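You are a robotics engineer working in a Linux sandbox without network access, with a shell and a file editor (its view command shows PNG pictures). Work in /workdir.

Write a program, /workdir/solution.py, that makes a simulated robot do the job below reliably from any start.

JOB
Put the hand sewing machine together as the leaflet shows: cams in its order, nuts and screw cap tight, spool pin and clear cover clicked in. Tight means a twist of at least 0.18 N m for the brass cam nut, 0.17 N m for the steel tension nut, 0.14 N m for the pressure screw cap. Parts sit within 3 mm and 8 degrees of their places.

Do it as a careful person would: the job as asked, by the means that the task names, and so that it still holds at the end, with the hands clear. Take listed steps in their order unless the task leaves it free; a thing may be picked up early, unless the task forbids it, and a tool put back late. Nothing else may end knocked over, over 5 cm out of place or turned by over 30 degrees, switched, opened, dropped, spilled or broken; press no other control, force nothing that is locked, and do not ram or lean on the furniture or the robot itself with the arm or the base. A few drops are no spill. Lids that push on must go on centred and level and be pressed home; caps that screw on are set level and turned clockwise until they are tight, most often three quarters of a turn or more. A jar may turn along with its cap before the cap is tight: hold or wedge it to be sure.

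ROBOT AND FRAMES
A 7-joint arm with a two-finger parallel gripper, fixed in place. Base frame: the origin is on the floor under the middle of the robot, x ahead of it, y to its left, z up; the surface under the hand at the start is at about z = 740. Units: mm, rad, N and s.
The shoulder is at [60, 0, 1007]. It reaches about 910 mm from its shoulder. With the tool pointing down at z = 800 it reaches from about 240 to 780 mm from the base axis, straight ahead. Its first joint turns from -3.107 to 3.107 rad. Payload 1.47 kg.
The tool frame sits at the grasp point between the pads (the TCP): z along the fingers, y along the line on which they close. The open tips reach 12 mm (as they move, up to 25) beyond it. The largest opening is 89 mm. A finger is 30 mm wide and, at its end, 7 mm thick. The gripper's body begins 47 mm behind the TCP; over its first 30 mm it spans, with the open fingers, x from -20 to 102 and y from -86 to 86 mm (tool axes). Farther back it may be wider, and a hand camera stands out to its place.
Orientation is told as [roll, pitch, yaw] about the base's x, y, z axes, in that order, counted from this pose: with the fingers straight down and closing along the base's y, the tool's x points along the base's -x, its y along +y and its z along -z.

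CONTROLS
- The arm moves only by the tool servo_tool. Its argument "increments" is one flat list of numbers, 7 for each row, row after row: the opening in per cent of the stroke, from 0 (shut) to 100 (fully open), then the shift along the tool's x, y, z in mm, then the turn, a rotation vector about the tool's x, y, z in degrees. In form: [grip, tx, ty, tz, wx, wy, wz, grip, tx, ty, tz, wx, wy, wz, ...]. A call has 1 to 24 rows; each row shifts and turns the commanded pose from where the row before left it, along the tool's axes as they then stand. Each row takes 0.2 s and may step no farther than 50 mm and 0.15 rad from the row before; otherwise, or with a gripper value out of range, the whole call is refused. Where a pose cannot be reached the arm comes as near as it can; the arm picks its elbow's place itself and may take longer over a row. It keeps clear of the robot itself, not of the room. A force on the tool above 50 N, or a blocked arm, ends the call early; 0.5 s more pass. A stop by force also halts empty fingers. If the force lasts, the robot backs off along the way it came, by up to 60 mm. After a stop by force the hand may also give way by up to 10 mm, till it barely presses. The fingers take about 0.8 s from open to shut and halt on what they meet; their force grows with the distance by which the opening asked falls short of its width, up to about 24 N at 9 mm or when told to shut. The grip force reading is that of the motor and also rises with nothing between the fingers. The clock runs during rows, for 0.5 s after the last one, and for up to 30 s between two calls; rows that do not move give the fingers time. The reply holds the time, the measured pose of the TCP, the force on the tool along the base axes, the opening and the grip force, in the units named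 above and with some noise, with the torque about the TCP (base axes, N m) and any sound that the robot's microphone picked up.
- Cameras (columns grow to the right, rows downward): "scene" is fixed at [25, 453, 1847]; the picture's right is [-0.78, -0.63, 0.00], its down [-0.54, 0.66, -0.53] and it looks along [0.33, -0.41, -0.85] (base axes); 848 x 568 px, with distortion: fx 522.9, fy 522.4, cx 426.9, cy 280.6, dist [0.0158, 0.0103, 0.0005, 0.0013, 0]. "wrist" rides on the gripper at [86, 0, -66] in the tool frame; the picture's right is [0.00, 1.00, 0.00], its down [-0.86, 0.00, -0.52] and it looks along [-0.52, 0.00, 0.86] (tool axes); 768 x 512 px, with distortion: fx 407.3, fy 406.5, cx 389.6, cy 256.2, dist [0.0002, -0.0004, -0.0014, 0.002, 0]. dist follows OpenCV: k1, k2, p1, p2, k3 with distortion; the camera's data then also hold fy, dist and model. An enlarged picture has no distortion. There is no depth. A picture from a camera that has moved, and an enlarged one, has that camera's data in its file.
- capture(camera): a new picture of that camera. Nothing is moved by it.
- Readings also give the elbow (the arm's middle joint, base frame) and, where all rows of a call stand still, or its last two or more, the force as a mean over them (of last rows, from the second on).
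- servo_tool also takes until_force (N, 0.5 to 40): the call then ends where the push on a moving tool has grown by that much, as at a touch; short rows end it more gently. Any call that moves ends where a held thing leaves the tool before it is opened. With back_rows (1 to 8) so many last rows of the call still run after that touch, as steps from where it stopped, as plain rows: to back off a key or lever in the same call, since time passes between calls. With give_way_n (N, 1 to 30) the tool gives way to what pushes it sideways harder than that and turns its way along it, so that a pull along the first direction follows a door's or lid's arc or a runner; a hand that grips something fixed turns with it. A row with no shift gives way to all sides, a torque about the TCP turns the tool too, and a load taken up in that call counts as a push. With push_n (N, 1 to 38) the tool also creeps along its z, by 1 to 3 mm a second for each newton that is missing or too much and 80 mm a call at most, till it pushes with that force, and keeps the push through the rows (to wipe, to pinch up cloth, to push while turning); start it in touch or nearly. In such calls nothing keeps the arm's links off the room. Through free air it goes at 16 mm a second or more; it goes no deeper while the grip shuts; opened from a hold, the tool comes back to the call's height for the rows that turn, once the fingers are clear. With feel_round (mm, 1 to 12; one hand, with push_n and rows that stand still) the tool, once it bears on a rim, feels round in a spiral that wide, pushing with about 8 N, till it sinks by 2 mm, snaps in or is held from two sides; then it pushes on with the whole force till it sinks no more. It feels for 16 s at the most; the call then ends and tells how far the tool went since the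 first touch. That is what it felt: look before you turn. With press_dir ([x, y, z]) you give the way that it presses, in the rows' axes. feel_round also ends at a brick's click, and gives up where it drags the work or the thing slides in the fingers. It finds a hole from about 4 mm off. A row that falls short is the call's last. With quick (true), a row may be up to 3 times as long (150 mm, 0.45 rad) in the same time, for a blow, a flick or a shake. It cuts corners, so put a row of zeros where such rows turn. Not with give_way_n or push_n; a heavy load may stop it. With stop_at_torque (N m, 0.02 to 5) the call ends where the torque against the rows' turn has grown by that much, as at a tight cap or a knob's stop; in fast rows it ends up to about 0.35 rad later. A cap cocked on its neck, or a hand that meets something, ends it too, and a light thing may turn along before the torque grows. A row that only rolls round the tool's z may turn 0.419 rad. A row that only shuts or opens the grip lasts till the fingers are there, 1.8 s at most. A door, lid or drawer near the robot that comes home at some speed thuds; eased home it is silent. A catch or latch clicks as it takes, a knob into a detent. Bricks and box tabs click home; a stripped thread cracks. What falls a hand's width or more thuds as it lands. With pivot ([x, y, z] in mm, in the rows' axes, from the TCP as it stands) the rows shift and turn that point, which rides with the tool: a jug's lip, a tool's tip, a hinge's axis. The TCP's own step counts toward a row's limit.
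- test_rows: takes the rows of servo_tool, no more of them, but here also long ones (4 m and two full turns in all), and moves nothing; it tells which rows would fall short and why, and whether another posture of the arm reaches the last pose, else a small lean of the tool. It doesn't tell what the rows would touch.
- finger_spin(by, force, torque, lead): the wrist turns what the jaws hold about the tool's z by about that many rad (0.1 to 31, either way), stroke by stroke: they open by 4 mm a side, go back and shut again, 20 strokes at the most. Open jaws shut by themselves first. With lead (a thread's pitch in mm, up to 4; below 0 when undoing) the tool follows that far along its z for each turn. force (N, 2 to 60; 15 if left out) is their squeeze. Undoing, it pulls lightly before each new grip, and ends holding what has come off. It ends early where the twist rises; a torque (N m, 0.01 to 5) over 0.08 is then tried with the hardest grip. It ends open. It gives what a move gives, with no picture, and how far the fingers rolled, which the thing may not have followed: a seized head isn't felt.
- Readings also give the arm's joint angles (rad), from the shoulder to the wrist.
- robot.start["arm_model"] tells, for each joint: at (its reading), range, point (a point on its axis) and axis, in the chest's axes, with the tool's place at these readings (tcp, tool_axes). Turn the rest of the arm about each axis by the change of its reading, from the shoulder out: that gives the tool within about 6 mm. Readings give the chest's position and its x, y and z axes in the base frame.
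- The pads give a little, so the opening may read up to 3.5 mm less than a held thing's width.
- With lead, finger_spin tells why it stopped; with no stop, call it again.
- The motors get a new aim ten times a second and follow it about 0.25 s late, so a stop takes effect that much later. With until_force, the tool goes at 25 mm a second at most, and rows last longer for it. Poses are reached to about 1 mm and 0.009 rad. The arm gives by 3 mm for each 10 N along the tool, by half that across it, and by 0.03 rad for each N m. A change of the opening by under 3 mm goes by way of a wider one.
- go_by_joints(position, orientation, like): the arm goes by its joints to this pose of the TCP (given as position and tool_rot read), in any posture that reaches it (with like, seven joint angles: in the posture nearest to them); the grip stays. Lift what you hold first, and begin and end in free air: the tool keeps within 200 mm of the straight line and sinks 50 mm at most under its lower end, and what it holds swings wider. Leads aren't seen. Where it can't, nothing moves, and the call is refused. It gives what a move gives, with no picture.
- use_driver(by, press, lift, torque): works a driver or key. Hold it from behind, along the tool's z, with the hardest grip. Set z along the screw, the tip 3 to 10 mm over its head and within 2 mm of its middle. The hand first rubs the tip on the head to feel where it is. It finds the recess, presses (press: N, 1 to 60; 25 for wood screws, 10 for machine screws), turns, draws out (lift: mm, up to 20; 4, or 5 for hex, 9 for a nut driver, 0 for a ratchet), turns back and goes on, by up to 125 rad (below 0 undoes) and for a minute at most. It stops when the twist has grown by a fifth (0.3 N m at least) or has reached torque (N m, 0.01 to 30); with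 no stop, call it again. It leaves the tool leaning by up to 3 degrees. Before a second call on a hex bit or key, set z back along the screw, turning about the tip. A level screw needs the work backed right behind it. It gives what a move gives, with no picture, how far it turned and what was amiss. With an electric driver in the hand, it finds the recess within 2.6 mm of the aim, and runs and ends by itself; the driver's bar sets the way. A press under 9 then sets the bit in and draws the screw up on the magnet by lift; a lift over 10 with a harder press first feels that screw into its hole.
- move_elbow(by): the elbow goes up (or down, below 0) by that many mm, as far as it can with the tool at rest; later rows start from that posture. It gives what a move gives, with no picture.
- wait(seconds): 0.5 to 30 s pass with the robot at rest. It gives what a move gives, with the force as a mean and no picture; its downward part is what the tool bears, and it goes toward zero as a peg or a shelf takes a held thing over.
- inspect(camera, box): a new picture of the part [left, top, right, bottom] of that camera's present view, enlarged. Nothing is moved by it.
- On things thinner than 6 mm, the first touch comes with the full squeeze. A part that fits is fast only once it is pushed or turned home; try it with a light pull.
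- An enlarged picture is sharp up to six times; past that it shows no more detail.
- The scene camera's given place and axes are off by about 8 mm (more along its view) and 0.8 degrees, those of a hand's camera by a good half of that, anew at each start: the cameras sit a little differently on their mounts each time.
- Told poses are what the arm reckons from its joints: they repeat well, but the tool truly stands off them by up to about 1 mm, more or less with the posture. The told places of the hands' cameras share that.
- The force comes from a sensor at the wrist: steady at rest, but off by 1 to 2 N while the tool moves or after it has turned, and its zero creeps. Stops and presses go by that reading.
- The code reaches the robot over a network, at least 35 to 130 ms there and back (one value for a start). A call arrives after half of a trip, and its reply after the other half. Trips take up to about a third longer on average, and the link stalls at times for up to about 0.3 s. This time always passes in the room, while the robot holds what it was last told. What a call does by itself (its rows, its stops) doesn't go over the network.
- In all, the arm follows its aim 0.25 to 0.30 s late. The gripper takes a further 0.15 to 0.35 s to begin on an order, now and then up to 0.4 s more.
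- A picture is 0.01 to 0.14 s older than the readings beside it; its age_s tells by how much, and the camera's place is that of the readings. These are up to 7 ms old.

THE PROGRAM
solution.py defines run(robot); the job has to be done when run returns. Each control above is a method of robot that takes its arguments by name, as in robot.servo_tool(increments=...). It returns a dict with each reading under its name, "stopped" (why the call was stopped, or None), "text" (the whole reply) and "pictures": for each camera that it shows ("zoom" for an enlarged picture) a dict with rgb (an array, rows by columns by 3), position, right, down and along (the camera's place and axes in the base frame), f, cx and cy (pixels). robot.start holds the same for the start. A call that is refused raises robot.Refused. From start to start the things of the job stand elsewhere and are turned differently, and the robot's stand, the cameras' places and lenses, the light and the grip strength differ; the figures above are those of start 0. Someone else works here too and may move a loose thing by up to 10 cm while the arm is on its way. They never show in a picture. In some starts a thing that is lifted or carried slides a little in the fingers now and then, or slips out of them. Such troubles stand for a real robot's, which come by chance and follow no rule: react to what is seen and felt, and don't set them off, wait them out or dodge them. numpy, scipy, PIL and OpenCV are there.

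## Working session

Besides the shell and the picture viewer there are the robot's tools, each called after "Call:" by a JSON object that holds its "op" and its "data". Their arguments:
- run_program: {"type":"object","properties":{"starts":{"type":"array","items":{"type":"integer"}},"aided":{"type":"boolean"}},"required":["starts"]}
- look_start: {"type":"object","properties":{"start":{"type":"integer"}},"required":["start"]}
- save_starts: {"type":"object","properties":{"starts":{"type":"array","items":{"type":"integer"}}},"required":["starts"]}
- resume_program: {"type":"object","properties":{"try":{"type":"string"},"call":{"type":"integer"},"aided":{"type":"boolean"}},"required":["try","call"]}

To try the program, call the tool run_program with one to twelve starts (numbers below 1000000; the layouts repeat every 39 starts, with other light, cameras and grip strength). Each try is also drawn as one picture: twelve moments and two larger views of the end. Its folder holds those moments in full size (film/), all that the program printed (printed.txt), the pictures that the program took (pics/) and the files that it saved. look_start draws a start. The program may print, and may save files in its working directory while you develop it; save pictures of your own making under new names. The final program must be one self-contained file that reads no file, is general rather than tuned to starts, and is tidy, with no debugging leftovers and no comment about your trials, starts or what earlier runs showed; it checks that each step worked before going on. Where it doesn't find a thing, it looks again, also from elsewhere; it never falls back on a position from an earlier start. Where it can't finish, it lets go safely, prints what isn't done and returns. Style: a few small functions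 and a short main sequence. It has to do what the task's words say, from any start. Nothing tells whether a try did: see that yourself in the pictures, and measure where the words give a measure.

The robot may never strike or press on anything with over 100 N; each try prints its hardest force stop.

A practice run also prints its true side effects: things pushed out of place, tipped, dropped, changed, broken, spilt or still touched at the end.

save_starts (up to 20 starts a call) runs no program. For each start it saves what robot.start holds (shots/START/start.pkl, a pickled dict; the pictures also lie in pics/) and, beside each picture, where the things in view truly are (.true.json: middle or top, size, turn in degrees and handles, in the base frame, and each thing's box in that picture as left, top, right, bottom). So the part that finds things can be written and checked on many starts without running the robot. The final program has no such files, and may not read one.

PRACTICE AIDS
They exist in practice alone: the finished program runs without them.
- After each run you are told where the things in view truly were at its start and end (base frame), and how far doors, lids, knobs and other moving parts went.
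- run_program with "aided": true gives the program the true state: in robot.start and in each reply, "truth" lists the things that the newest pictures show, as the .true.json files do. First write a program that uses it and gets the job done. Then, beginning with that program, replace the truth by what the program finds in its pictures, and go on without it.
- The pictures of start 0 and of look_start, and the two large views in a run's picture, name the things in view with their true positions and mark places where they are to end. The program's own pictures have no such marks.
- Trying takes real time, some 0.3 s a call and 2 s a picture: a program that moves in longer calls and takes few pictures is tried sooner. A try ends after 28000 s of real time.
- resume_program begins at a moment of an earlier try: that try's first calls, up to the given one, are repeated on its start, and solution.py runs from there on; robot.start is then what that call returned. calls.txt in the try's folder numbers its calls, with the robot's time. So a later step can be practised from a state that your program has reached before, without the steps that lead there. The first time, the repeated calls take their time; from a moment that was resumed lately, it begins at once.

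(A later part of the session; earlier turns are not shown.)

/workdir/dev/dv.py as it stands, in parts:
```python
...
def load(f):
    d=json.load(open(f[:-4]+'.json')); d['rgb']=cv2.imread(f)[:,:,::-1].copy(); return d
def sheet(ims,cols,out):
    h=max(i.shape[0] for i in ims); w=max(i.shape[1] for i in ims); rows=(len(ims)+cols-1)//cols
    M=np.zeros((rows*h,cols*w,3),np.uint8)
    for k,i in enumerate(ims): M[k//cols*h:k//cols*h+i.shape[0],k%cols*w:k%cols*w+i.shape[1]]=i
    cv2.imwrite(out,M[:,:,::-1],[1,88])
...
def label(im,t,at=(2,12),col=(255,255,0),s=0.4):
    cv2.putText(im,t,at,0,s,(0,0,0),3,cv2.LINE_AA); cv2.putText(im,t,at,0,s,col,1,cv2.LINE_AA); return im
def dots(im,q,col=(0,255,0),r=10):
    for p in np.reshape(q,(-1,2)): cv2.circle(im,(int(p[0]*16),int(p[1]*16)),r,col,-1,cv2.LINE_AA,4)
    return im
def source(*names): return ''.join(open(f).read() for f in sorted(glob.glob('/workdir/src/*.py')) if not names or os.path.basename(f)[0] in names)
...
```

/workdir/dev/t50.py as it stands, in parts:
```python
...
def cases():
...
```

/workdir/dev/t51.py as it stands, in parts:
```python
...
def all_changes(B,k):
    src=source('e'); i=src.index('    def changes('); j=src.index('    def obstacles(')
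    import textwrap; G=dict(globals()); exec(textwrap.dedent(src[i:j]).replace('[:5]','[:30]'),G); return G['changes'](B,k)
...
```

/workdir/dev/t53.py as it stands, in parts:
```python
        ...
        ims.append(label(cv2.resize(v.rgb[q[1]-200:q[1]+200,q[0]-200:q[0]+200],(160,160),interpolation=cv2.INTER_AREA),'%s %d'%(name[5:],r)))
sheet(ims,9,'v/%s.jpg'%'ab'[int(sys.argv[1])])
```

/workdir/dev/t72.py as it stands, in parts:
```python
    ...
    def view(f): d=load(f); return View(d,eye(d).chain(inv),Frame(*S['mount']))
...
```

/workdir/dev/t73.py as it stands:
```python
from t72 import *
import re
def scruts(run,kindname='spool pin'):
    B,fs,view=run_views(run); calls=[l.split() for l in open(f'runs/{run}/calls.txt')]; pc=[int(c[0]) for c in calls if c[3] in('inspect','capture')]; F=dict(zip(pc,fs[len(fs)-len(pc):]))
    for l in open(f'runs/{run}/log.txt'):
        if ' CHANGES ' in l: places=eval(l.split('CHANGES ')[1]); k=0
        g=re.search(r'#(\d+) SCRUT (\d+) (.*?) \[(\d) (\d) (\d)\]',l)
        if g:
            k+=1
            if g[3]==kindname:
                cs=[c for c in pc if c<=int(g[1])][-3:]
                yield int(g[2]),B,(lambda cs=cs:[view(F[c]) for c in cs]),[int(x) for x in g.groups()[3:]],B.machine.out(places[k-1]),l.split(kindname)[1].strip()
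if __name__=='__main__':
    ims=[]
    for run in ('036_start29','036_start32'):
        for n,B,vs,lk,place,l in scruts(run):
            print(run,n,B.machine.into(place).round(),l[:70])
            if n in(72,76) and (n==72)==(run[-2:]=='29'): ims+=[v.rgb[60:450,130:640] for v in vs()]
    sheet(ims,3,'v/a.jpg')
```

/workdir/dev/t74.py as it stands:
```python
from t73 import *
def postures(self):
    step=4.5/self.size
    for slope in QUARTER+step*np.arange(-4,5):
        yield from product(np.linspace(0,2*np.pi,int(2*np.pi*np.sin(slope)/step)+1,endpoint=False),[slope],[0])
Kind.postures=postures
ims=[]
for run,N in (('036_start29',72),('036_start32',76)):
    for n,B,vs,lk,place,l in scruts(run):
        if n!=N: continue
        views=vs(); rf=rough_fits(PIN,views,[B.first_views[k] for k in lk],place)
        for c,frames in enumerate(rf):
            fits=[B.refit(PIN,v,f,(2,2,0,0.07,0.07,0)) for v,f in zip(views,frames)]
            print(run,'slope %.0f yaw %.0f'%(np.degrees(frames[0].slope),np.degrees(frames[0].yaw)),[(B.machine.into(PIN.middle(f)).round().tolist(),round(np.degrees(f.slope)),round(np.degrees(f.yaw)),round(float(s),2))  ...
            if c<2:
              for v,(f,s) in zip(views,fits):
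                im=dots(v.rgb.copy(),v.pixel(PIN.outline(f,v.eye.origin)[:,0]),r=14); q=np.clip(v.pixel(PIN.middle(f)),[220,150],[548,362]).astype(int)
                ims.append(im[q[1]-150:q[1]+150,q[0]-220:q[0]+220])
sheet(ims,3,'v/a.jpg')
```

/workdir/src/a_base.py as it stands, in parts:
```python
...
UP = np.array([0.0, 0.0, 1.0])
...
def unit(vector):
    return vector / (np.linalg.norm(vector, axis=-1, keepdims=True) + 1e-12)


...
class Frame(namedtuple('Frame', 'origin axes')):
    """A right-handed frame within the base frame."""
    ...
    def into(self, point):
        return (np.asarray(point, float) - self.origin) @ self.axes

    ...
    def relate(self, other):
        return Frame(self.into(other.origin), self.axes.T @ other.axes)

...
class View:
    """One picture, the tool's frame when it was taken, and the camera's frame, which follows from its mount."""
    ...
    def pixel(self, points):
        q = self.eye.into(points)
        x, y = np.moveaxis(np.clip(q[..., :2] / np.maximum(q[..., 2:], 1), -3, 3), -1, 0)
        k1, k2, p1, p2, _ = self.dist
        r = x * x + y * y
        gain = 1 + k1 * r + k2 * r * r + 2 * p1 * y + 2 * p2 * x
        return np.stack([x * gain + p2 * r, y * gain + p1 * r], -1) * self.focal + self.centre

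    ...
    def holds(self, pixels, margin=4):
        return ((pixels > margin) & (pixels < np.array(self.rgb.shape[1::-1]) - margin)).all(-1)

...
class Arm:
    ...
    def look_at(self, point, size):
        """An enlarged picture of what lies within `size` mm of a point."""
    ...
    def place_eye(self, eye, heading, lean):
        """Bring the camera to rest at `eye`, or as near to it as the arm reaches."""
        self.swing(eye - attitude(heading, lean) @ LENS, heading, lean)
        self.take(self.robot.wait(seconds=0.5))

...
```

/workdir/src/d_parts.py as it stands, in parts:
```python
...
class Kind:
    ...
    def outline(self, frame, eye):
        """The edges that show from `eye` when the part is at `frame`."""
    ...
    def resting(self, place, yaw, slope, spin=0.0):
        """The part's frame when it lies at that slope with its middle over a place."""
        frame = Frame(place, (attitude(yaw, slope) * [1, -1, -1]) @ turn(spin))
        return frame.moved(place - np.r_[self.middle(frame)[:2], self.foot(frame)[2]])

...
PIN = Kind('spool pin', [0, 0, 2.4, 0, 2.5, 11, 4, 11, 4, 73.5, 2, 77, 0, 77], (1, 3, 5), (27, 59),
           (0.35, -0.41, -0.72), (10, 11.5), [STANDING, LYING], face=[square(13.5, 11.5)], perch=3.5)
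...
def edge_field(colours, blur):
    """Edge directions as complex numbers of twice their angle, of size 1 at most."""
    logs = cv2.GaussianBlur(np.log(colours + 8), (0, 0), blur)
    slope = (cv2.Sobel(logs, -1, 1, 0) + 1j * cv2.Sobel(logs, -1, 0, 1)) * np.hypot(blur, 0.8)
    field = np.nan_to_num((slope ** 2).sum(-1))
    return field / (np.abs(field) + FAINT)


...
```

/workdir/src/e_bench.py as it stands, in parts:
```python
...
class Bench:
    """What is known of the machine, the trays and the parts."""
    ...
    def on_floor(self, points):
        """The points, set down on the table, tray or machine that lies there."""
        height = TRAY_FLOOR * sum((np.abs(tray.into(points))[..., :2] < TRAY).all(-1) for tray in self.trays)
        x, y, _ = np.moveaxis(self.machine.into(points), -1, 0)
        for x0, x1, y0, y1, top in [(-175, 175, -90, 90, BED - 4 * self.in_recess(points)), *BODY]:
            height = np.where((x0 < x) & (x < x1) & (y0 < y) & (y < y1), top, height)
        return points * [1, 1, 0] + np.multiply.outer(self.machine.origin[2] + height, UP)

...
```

View /workdir/v/a.jpg

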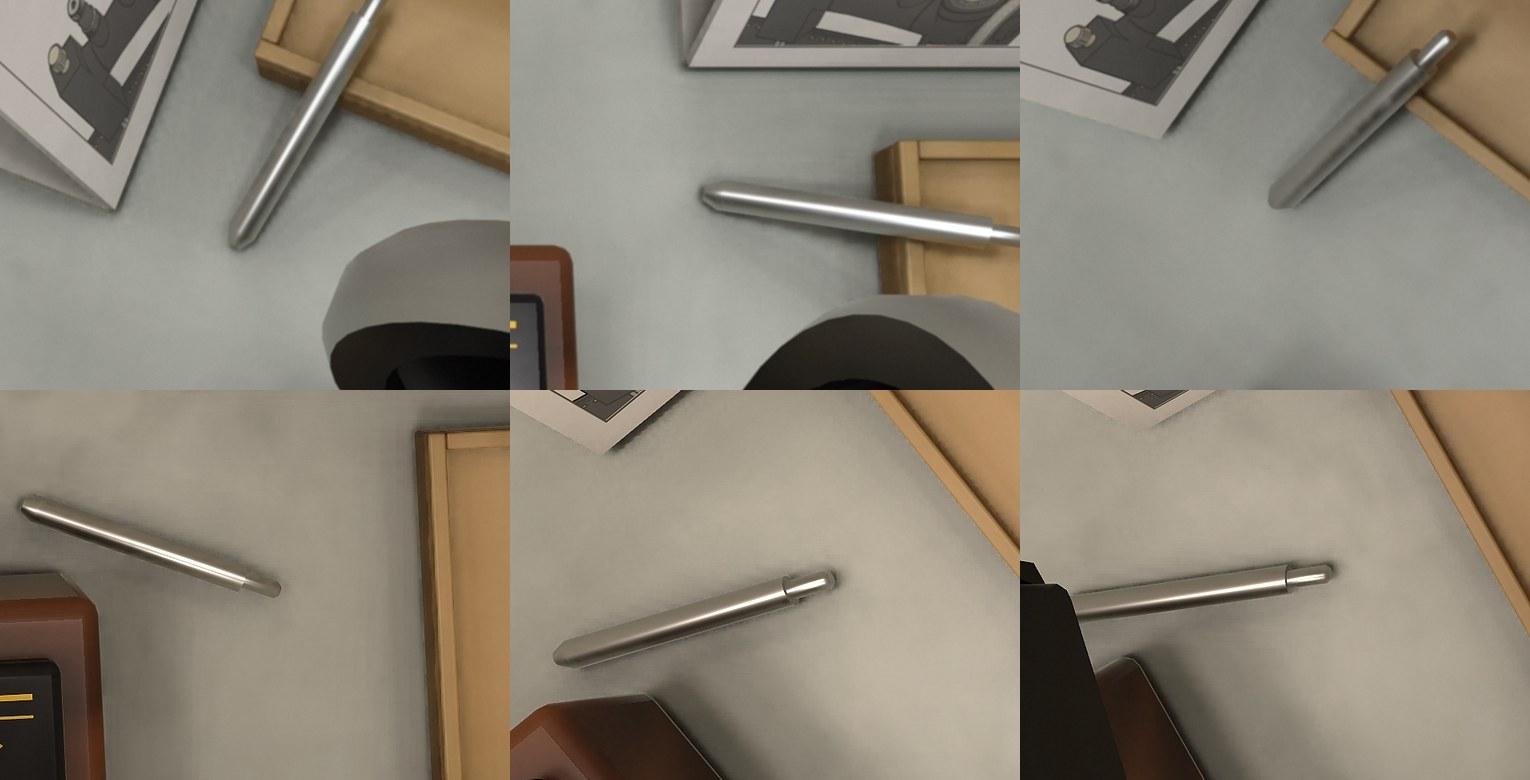

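```bash
cd /workdir; export OMP_NUM_THREADS=1; sed -i 's/^Kind.postures=postures/Kind.postures=postures; PIN.rests=[LYING]/' dev/t74.py; python3 dev/t74.py
```

```text
036_start29 slope 63 yaw 88 [([273.0, 109.0, 28.0], 64, 89, 0.59), ([272.0, 107.0, 26.0], 68, 89, 0.55), ([285.0, 110.0, 28.0], 64, 88, 0.47)]
036_start29 slope 117 yaw -88 [([280.0, 109.0, 28.0], 117, -89, 0.46), ([271.0, 109.0, 28.0], 117, -89, 0.71), ([274.0, 108.0, 29.0], 118, -87, 0.32)]
036_start29 slope 103 yaw 75 [([272.0, 115.0, 11.0], 102, 76, 0.59), ([272.0, 112.0, 11.0], 102, 76, 0.36), ([273.0, 115.0, 14.0], 107, 76, 0.87)]
036_start29 slope 63 yaw -103 [([271.0, 113.0, 19.0], 64, -106, 0.51), ([270.0, 112.0, 19.0], 64, -102, 0.29), ([279.0, 111.0, 20.0], 63, -105, 0.54)]
036_start29 slope 90 yaw 79 [([273.0, 116.0, 4.0], 90, 80, 0.6), ([274.0, 114.0, 5.0], 90, 79, 0.51), ([285.0, 111.0, 13.0], 90, 78, 0.3)]
036_start32 slope 103 yaw 68 [([203.0, 107.0, 12.0], 104, 70, 0.61), ([204.0, 107.0, 12.0], 104, 68, 0.53), ([211.0, 107.0, 10.0], 100, 69, 0.48)]
036_start32 slope 90 yaw -111 [([208.0, 106.0, 4.0], 90, -111, 0.49), ([206.0, 106.0, 4.0], 90, -111, 0.66), ([210.0, 106.0, 4.0], 90, -111, 0.42)]
036_start32 slope 63 yaw 73 [([196.0, 112.0, 21.0], 61, 71, 0.29), ([217.0, 100.0, 19.0], 64, 72, 0.43), ([223.0, 106.0, 19.0], 64, 72, 0.33)]
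036_start32 slope 63 yaw -88 [([195.0, 114.0, 19.0], 63, -88, 0.11), ([220.0, 82.0, 19.0], 64, -88, 0.29), ([207.0, 107.0, 18.0], 66, -88, 0.24)]
036_start32 slope 90 yaw -111 [([208.0, 106.0, 4.0], 90, -111, 0.49), ([206.0, 106.0, 4.0], 90, -111, 0.66), ([210.0, 106.0, 4.0], 90, -111, 0.42)]
```

View /workdir/v/a.jpg

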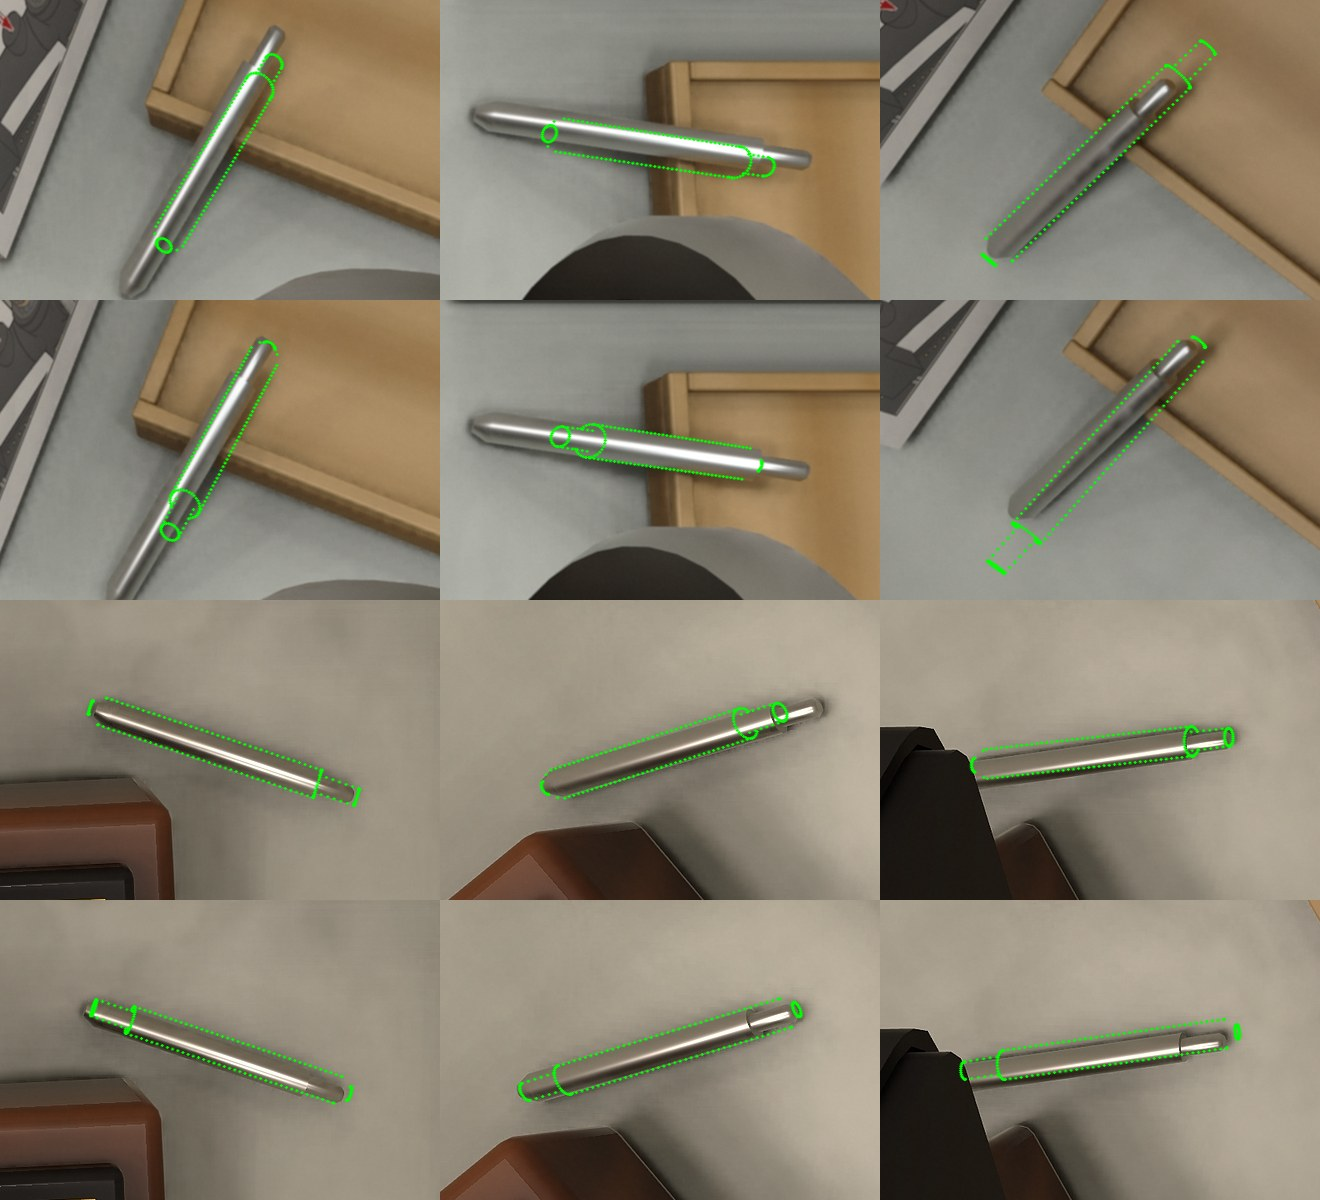

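```bash
cd /workdir; export OMP_NUM_THREADS=1; cat > dev/t75.py <<'E'
from t73 import *
import itertools
def data():
    out=[]
    for run,keep in (('036_start29',(72,73,74,75,76,86,105,135,146,161,176)),('036_start32',(76,81,82,85,100,126,127,128,141,172,174))):
        for n,B,vs,lk,place,l in scruts(run):
            if n in keep: out.append((run[-2:]+'_%d'%n,B,vs(),[B.first_views[k] for k in lk],place))
    import t51
    for n,(name,B,s,k,t,hits) in enumerate(t51.cases()):
        if k.name=='spool pin' and hits:
            t51.rig(B,s); ch=t51.all_changes(B,k); r=int(np.argmin([np.linalg.norm((p-t['centre'])[:2]) for p,_ in ch])); p,lk=ch[r]; vs=[]
            for i in lk: B.arm.place_eye(i); vs.append(B.arm.look_at(p+19*UP,73))
            print(name,r,B.machine.into(t['centre']),t['tilt']); out.append((name,B,vs,[B.first_views[i] for i in lk],p))
    pk=lambda v:dict(png=cv2.imencode('.png',v.rgb)[1],f=v.focal[0],fy=v.focal[1],cx=v.centre[0],cy=v.centre[1],dist=v.dist,tool=tuple(v.tool),eye=tuple(v.eye))
    pickle.dump([(n,tuple(B.machine),[tuple(t) for t in B.trays],[pk(v) for v in vs],[pk(v) for v in os_],p) for n,B,vs,os_,p in out],open('dev/pins.pkl','wb'))
data()
E
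time python3 dev/t75.py
```

```text
start4_7 1 [-16. 206.   4.] 90
start6_7 3 [-88. -45.  64.] 90
start7_7 1 [-258.  239.    4.] 90
real	0m8.274s
user	0m6.715s
sys	0m1.483s
```

```bash
cd /workdir; export OMP_NUM_THREADS=1; cat > dev/t76.py <<'E'
from dv import *
exec(source())
def up(d):
    T=Frame(*d['tool']); return View(dict(d,rgb=cv2.imdecode(d['png'],1)),T,T.relate(Frame(*d['eye'])))
def pins():
    for n,M,TR,vs,os_,p in pickle.load(open('dev/pins.pkl','rb')):
        B=Bench.__new__(Bench); B.machine=Frame(*M); B.trays=[Frame(*t) for t in TR]; B.loose=[]; B.fixed=[]
        yield n,B,[up(v) for v in vs],[up(v) for v in os_],p
STREAKS = np.array([(along - 38.5, side * across, weight) for alongs, acrosses, weight in (
    (range(15, 73, 6), (1.3, 3.8), 0.5), ((2, 4.5, 7, 9.5), (0.8, 2.3), 0.6), ((2, 5, 8), (4.2,), -1.0), ((68, 71), (3.8,), 1.0),
    ((0, 11, 77), (0.5, 1.5), -0.8), ((-8, -3, 80, 85), (1.3, 3.8), -0.5))
    for along, across, side in product(alongs, acrosses, (-1, 1))])
def streaks(view, field, poses):
    middles, axes = poses[:, None, :3], unit(poses[:, None, 3:])
    pixels = view.pixel(middles + STREAKS[:, :1] * axes + STREAKS[:, 1:2] * unit(np.cross(axes, middles - view.eye.origin)))
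    seen = field[tuple(np.clip(pixels.round().astype(int)[..., ::-1], 0, np.subtract(field.shape, 1)).T)].T * view.holds(pixels)
    return (seen * across(view.pixel(middles + [[0], [1]] * axes))[:, None].conj()).real @ STREAKS[:, 2] / 36
def fit_pin(views, olds, place, verbose=False):
    rng=np.random.default_rng(0)
    scale=lambda v:v.focal[0]/np.linalg.norm(place-v.eye.origin)
    def scorer(blur):
        F=[(v,edge_field(v.colours,blur*scale(v)),1) for v in views]+[(v,edge_field(v.colours,0.7),-0.5) for v in olds]
        return lambda poses:sum(w*np.maximum(streaks(v,f,poses),0) for v,f,w in F)/3
    N=60000
    poses=np.c_[place+rng.uniform([-45,-45,-5],[45,45,25],(N,3)),unit(rng.normal(size=(N,3))*[1,1,0]) + rng.normal(size=(N,1))*0.15*UP]
    for blur,sizes in ((1.5,(4,3)),(0.8,(2.5,2,1.5)),(0.35,(2,1.5,1,0.7,0.5,0.3))):
        score=scorer(blur)
        for size in sizes:
            best=poses[np.argsort(-score(poses))[:60]]; best[:,3:]=unit(best[:,3:])
            best=np.r_[best,best*[1,1,1,-1,-1,-1]]
            k=rng.normal(size=(40,120,7))*size
            poses=np.r_[best,(best+k[...,:6]*[1,1,1,.025,.025,.025]*0.6+k[...,6:]*np.c_[best[:,3:],0*best[:,3:]]*1.5).reshape(-1,6)]
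    s=score(poses); b=poses[s.argmax()]; rev=poses[:,3:]@b[3:]<0
    return b,s.max(),s[rev].max()
if __name__=='__main__':
  ims=[]
  for i,(n,B,vs,os_,p) in enumerate(pins()):
    if i%2!=int(sys.argv[1]): continue
    t=time.time(); b,s,r=fit_pin(vs,os_,p); a=unit(b[3:]); sl=np.arccos(a[2]); yaw=np.arctan2(a[1],a[0])
    print(n,B.machine.into(b[:3]).round(1),'slope %.0f yaw %.0f'%(np.degrees(sl),np.degrees(yaw)),'s %.2f rev %.2f'%(s,r),'%.1fs'%(time.time()-t),flush=True)
    f=Frame(b[:3]-38.5*a,PIN.resting(b[:3],yaw,sl).axes); assert f.axes[:,2]@a>0.99,(f.axes[:,2],a)
    if s>0.3:
      for v in vs:
        im=dots(v.rgb.copy(),v.pixel(PIN.outline(f,v.eye.origin)[:,0]),r=18); q=np.clip(v.pixel(b[:3]),[200,150],[568,362]).astype(int)
        ims.append(label(cv2.resize(im[q[1]-150:q[1]+150,q[0]-200:q[0]+200],(256,192),interpolation=cv2.INTER_AREA),'%s %.2f'%(n,s)))
  sheet(ims,3,'v/%s.jpg'%'ab'[int(sys.argv[1])])
E
timeout 400 python3 dev/t76.py 0 > v/o0 & timeout 400 python3 dev/t76.py 1 > v/o1; wait; sort v/o0 v/o1
```

```text
29_105 [-217.5   -7.4    3.2] slope 87 yaw -179 s 0.28 rev 0.20 8.4s
29_135 [-219.1   36.8   -0.3] slope 90 yaw 180 s 0.32 rev 0.27 8.5s
29_146 [272.7 115.6  16.6] slope 107 yaw 76 s 0.74 rev 0.53 9.0s
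29_161 [272.9 115.2  17.8] slope 107 yaw 76 s 0.71 rev 0.59 9.2s
29_176 [272.6 115.4  16.5] slope 107 yaw 76 s 0.71 rev 0.60 9.3s
29_72 [272.5 113.1  16.7] slope 107 yaw 76 s 0.73 rev 0.61 8.4s
29_73 [273.1 115.   17. ] slope 106 yaw 76 s 0.71 rev 0.60 8.7s
29_74 [-219.8   18.4   12.5] slope 93 yaw -175 s 0.29 rev 0.29 8.2s
29_75 [-389.6  -31.1   14.2] slope 101 yaw 167 s 0.26 rev 0.17 8.2s
29_76 [-217.8  -15.1    2.2] slope 86 yaw -2 s 0.30 rev 0.29 8.5s
29_86 [272.7 115.2  17.5] slope 107 yaw 76 s 0.71 rev 0.54 8.6s
32_100 [ 12.6 -11.9 219.2] slope 75 yaw 96 s 0.34 rev 0.26 8.6s
32_126 [ 256.7 -149.6    5.3] slope 88 yaw 177 s 0.53 rev 0.40 8.6s
32_127 [ 260.4 -100.2    6. ] slope 98 yaw -180 s 0.42 rev 0.40 8.4s
32_128 [ 395.2 -169.7   13. ] slope 72 yaw 77 s 0.53 rev 0.34 8.4s
32_141 [ 256.8 -148.8    4.1] slope 89 yaw 176 s 0.55 rev 0.53 8.1s
32_172 [ 133.  -199.2   25.5] slope 86 yaw -122 s 0.38 rev 0.24 8.4s
32_174 [379.1  -5.7  11.4] slope 91 yaw 150 s 0.57 rev 0.39 8.2s
32_76 [206.6 104.7  -1. ] slope 86 yaw -109 s 0.70 rev 0.55 8.9s
32_81 [-392.   -38.4   10.2] slope 93 yaw 5 s 0.25 rev 0.12 9.0s
32_82 [163.1  86.  -10.9] slope 84 yaw -90 s 0.27 rev 0.27 9.1s
32_85 [ 419.9 -191.3    9.3] slope 92 yaw 93 s 0.28 rev 0.18 8.6s
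start4_7 [-24.9 219.3   6. ] slope 91 yaw -147 s 0.74 rev 0.64 8.6s
start6_7 [-77.6 -50.   63.4] slope 94 yaw 65 s 0.74 rev 0.50 8.6s
start7_7 [-261.8  248.1    6. ] slope 90 yaw -1 s 0.67 rev 0.54 8.7s
```

```bash
cd /workdir; python3 - <<'E'
import cv2,numpy as np
a,b=cv2.imread('v/a.jpg'),cv2.imread('v/b.jpg'); h=max(len(a),len(b))
M=np.hstack([np.pad(x,((0,h-len(x)),(0,0),(0,0))) for x in (a,b)]); cv2.imwrite('v/c.jpg',M[192*2:]); print(M.shape)
E
```

```text
(1920, 1536, 3)
```

View /workdir/v/c.jpg

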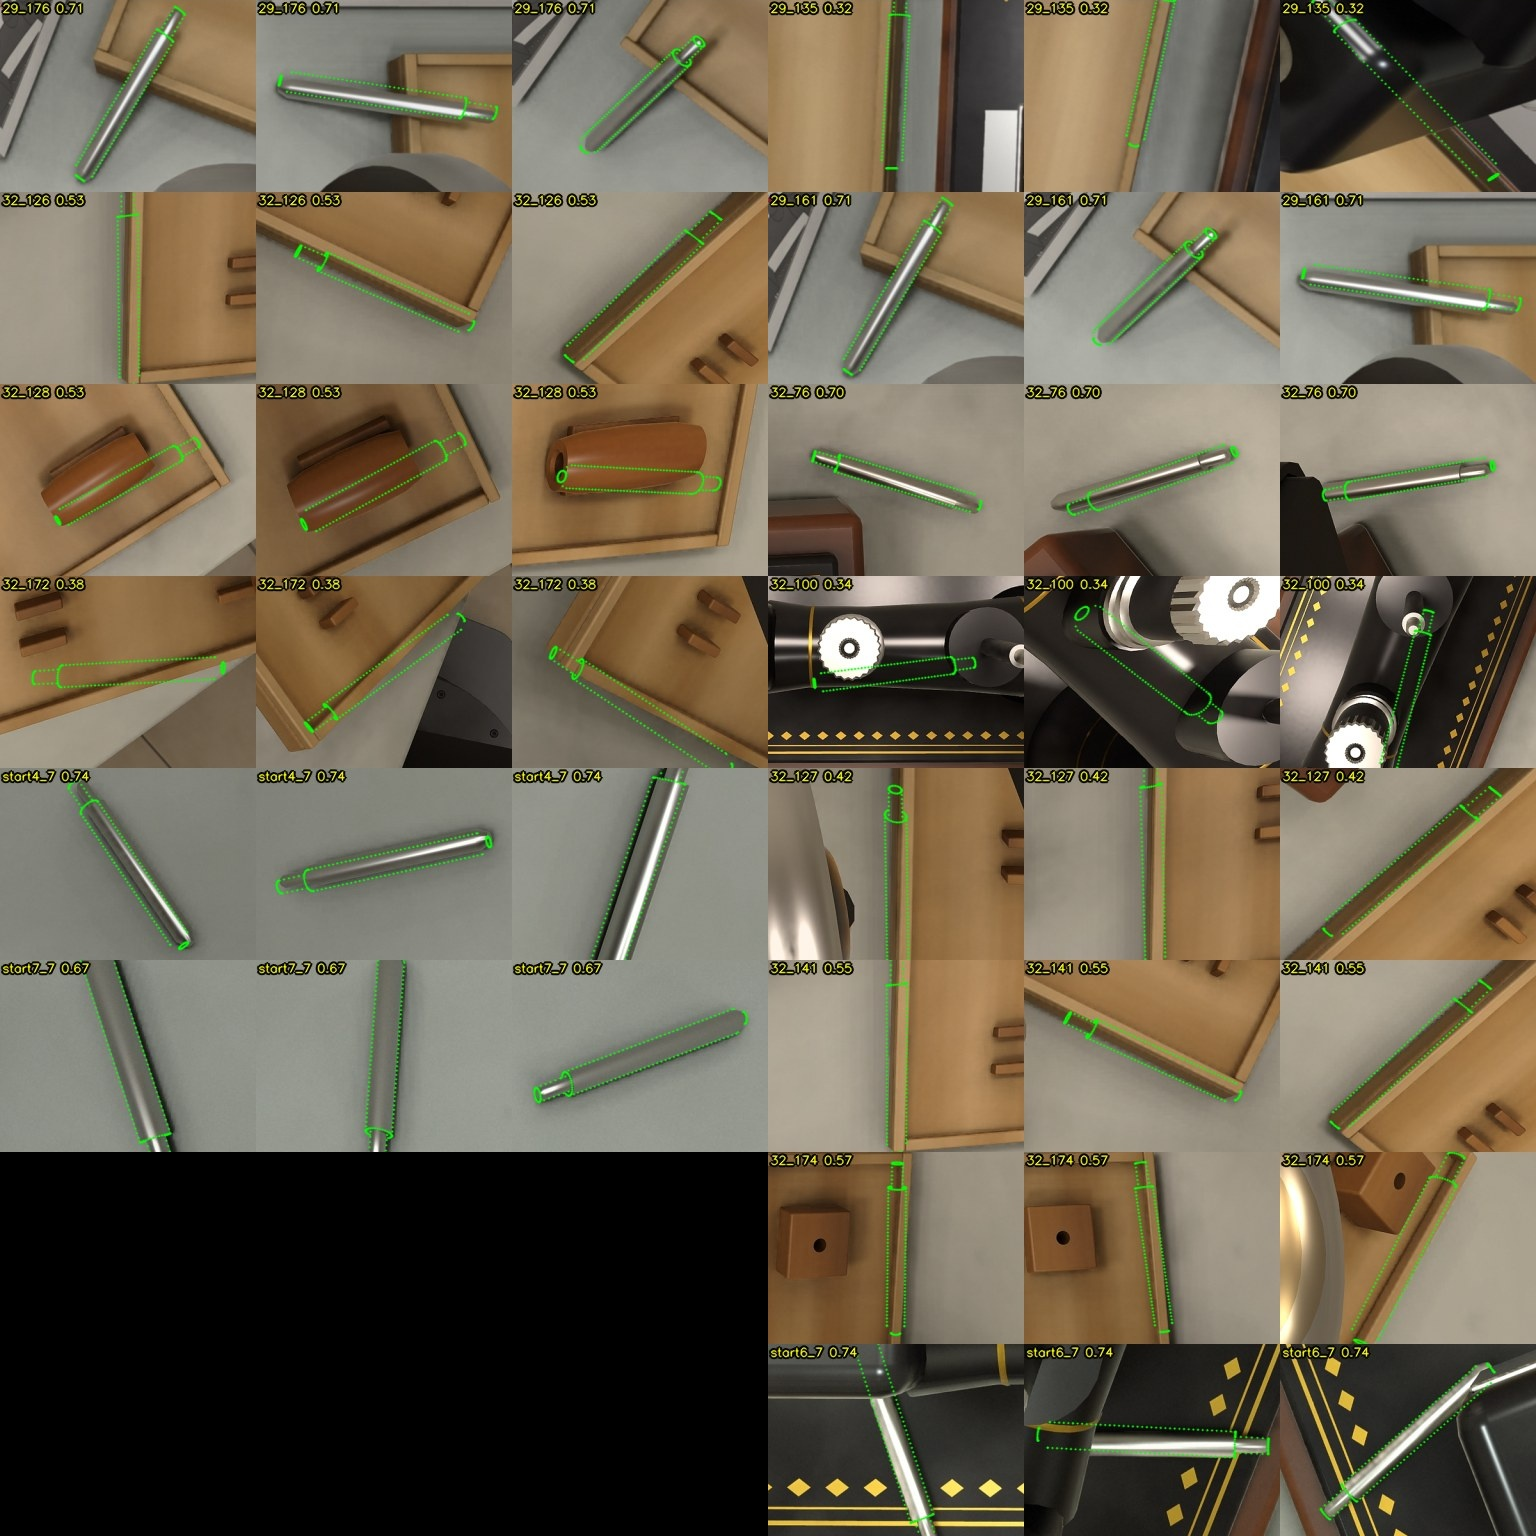

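```bash
cd /workdir; export OMP_NUM_THREADS=1; python3 - <<'E'
s=open('dev/t76.py').read()
i=s.index('def fit_pin'); j=s.index("if __name__")
s=s[:i]+'''def fit_pin(B, views, olds, place, seed=0):
    rng=np.random.default_rng(seed)
    scale=lambda v:v.focal[0]/np.linalg.norm(place-v.eye.origin)
    def scorer(blur):
        F=[(v,edge_field(v.colours,blur*scale(v)),1) for v in views]+[(v,edge_field(v.colours,0.7),-0.5) for v in olds]
        def score(poses):
            ends=poses[:,None,:3]+[[-30],[30]]*unit(poses[:,None,3:])
            sunk=np.clip((B.on_floor(ends)-ends)[...,2].max(1)+3,0,5)
            return sum(w*np.maximum(streaks(v,f,poses),0) for v,f,w in F)/3-0.05*sunk
        return score
    N=40000
    poses=np.c_[place+rng.uniform([-45,-45,-5],[45,45,25],(N,3)),unit(rng.normal(size=(N,3))*[1,1,0]) + rng.normal(size=(N,1))*0.15*UP]
    poses=poses[np.argsort(-scorer(1.5)(poses))[:200]]
    for blur,keep,sizes in ((1.5,40,(5,4,3)),(0.8,20,(3,2,1.5,1)),(0.35,20,(2,1.5,1.5,1,1,0.7,0.5,0.3))):
        score=scorer(blur)
        for size in sizes:
            poses[:,3:]=unit(poses[:,3:]); k=rng.normal(size=(6000//len(poses),len(poses),7))*size; k[0]=0
            tries=poses+k[...,:6]*[1,1,1,.025,.025,.025]*0.6+k[...,6:]*np.c_[poses[:,3:],0*poses[:,3:]]*1.5
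            s=score(tries.reshape(-1,6)).reshape(tries.shape[:2]); poses=tries[s.argmax(0),np.arange(len(poses))]
        s=s.max(0)
        if blur<0.5: break
        poses=poses[np.argsort(-s)[:keep]]; poses=np.r_[poses,poses*[1,1,1,-1,-1,-1]]
    b=poses[s.argmax()]; rev=poses[:,3:]@b[3:]<0
    return b,s.max(),s[rev].max()
'''+s[j:].replace('fit_pin(vs','fit_pin(B,vs').replace("if i%2!=int(sys.argv[1]): continue","if i%2!=int(sys.argv[1]) or n not in sys.argv[2:]: continue")
open('dev/t76.py','w').write(s)
E
L="29_72 29_73 29_146 29_161 32_76 start4_7 start6_7 start7_7 29_74 32_174 32_100 29_135"; timeout 400 python3 dev/t76.py 0 $L > v/o0 & timeout 400 python3 dev/t76.py 1 $L > v/o1; wait; sort v/o0 v/o1
```

```text
29_135 [-212.6   33.3   13. ] slope 88 yaw -179 s 0.28 rev 0.28 9.2s
29_146 [272.7 115.5  16.5] slope 107 yaw 76 s 0.74 rev 0.65 9.5s
29_161 [273.1 115.6  16.9] slope 105 yaw 76 s 0.71 rev 0.63 9.6s
29_72 [272.7 113.2  16.2] slope 108 yaw 76 s 0.73 rev 0.64 9.4s
29_73 [272.6 113.2  16.5] slope 108 yaw 76 s 0.71 rev 0.64 9.5s
29_74 [-219.1   18.8   12.1] slope 90 yaw -0 s 0.28 rev 0.28 9.5s
32_100 [ 14.2 -11.5 237.2] slope 89 yaw 95 s 0.37 rev 0.33 9.6s
32_174 [378.9  -5.4  12. ] slope 90 yaw 149 s 0.56 rev 0.52 9.3s
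32_76 [205.5 105.9   7.4] slope 90 yaw 68 s 0.72 rev 0.64 9.7s
start4_7 [-24.8 219.3   5.3] slope 91 yaw -144 s 0.74 rev 0.67 9.1s
start6_7 [-71.3 -63.8  68.8] slope 64 yaw 56 s 0.72 rev 0.60 9.4s
start7_7 [-261.8  248.3    6. ] slope 89 yaw -1 s 0.66 rev 0.61 9.8s
```

```bash
cd /workdir; ls; wc -l src/*; cat build.sh; cat dev/t76.py
```

```text
build.sh
dev
old
pics
runs
shots
solution.py
src
start0
v
  406 src/a_base.py
   97 src/b_machine.py
   43 src/c_table.py
  206 src/d_parts.py
  239 src/e_bench.py
  159 src/f_plan.py
  116 src/g_skills.py
  187 src/h_job.py
 1453 total
#!/bin/bash
cd /workdir; cat src/*.py > solution.py; if [ "$1" != final ]; then cat dev/tail.py $1 >> solution.py; fi; python3 -c "import ast;ast.parse(open('solution.py').read())" && wc -l solution.py
from dv import *
exec(source())
def up(d):
    T=Frame(*d['tool']); return View(dict(d,rgb=cv2.imdecode(d['png'],1)),T,T.relate(Frame(*d['eye'])))
def pins():
    for n,M,TR,vs,os_,p in pickle.load(open('dev/pins.pkl','rb')):
        B=Bench.__new__(Bench); B.machine=Frame(*M); B.trays=[Frame(*t) for t in TR]; B.loose=[]; B.fixed=[]
        yield n,B,[up(v) for v in vs],[up(v) for v in os_],p
STREAKS = np.array([(along - 38.5, side * across, weight) for alongs, acrosses, weight in (
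    (range(15, 73, 6), (1.3, 3.8), 0.5), ((2, 4.5, 7, 9.5), (0.8, 2.3), 0.6), ((2, 5, 8), (4.2,), -1.0), ((68, 71), (3.8,), 1.0),
    ((0, 11, 77), (0.5, 1.5), -0.8), ((-8, -3, 80, 85), (1.3, 3.8), -0.5))
    for along, across, side in product(alongs, acrosses, (-1, 1))])
def streaks(view, field, poses):
    middles, axes = poses[:, None, :3], unit(poses[:, None, 3:])
    pixels = view.pixel(middles + STREAKS[:, :1] * axes + STREAKS[:, 1:2] * unit(np.cross(axes, middles - view.eye.origin)))
    seen = field[tuple(np.clip(pixels.round().astype(int)[..., ::-1], 0, np.subtract(field.shape, 1)).T)].T * view.holds(pixels)
    return (seen * across(view.pixel(middles + [[0], [1]] * axes))[:, None].conj()).real @ STREAKS[:, 2] / 36
def fit_pin(B, views, olds, place, seed=0):
    rng=np.random.default_rng(seed)
    scale=lambda v:v.focal[0]/np.linalg.norm(place-v.eye.origin)
    def scorer(blur):
        F=[(v,edge_field(v.colours,blur*scale(v)),1) for v in views]+[(v,edge_field(v.colours,0.7),-0.5) for v in olds]
        def score(poses):
            ends=poses[:,None,:3]+[[-30],[30]]*unit(poses[:,None,3:])
            sunk=np.clip((B.on_floor(ends)-ends)[...,2].max(1)+3,0,5)
            return sum(w*np.maximum(streaks(v,f,poses),0) for v,f,w in F)/3-0.05*sunk
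        return score
    N=40000
    poses=np.c_[place+rng.uniform([-45,-45,-5],[45,45,25],(N,3)),unit(rng.normal(size=(N,3))*[1,1,0]) + rng.normal(size=(N,1))*0.15*UP]
    poses=poses[np.argsort(-scorer(1.5)(poses))[:200]]
    for blur,keep,sizes in ((1.5,40,(5,4,3)),(0.8,20,(3,2,1.5,1)),(0.35,20,(2,1.5,1.5,1,1,0.7,0.5,0.3))):
        score=scorer(blur)
        for size in sizes:
            poses[:,3:]=unit(poses[:,3:]); k=rng.normal(size=(6000//len(poses),len(poses),7))*size; k[0]=0
            tries=poses+k[...,:6]*[1,1,1,.025,.025,.025]*0.6+k[...,6:]*np.c_[poses[:,3:],0*poses[:,3:]]*1.5
            s=score(tries.reshape(-1,6)).reshape(tries.shape[:2]); poses=tries[s.argmax(0),np.arange(len(poses))]
        s=s.max(0)
        if blur<0.5: break
        poses=poses[np.argsort(-s)[:keep]]; poses=np.r_[poses,poses*[1,1,1,-1,-1,-1]]
    b=poses[s.argmax()]; rev=poses[:,3:]@b[3:]<0
    return b,s.max(),s[rev].max()
if __name__=='__main__':
  ims=[]
  for i,(n,B,vs,os_,p) in enumerate(pins()):
    if i%2!=int(sys.argv[1]) or n not in sys.argv[2:]: continue
    t=time.time(); b,s,r=fit_pin(B,vs,os_,p); a=unit(b[3:]); sl=np.arccos(a[2]); yaw=np.arctan2(a[1],a[0])
    print(n,B.machine.into(b[:3]).round(1),'slope %.0f yaw %.0f'%(np.degrees(sl),np.degrees(yaw)),'s %.2f rev %.2f'%(s,r),'%.1fs'%(time.time()-t),flush=True)
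    f=Frame(b[:3]-38.5*a,PIN.resting(b[:3],yaw,sl).axes); assert f.axes[:,2]@a>0.99,(f.axes[:,2],a)
    if s>0.3:
      for v in vs:
        im=dots(v.rgb.copy(),v.pixel(PIN.outline(f,v.eye.origin)[:,0]),r=18); q=np.clip(v.pixel(b[:3]),[200,150],[568,362]).astype(int)
        ims.append(label(cv2.resize(im[q[1]-150:q[1]+150,q[0]-200:q[0]+200],(256,192),interpolation=cv2.INTER_AREA),'%s %.2f'%(n,s)))
  sheet(ims,3,'v/%s.jpg'%'ab'[int(sys.argv[1])])
```

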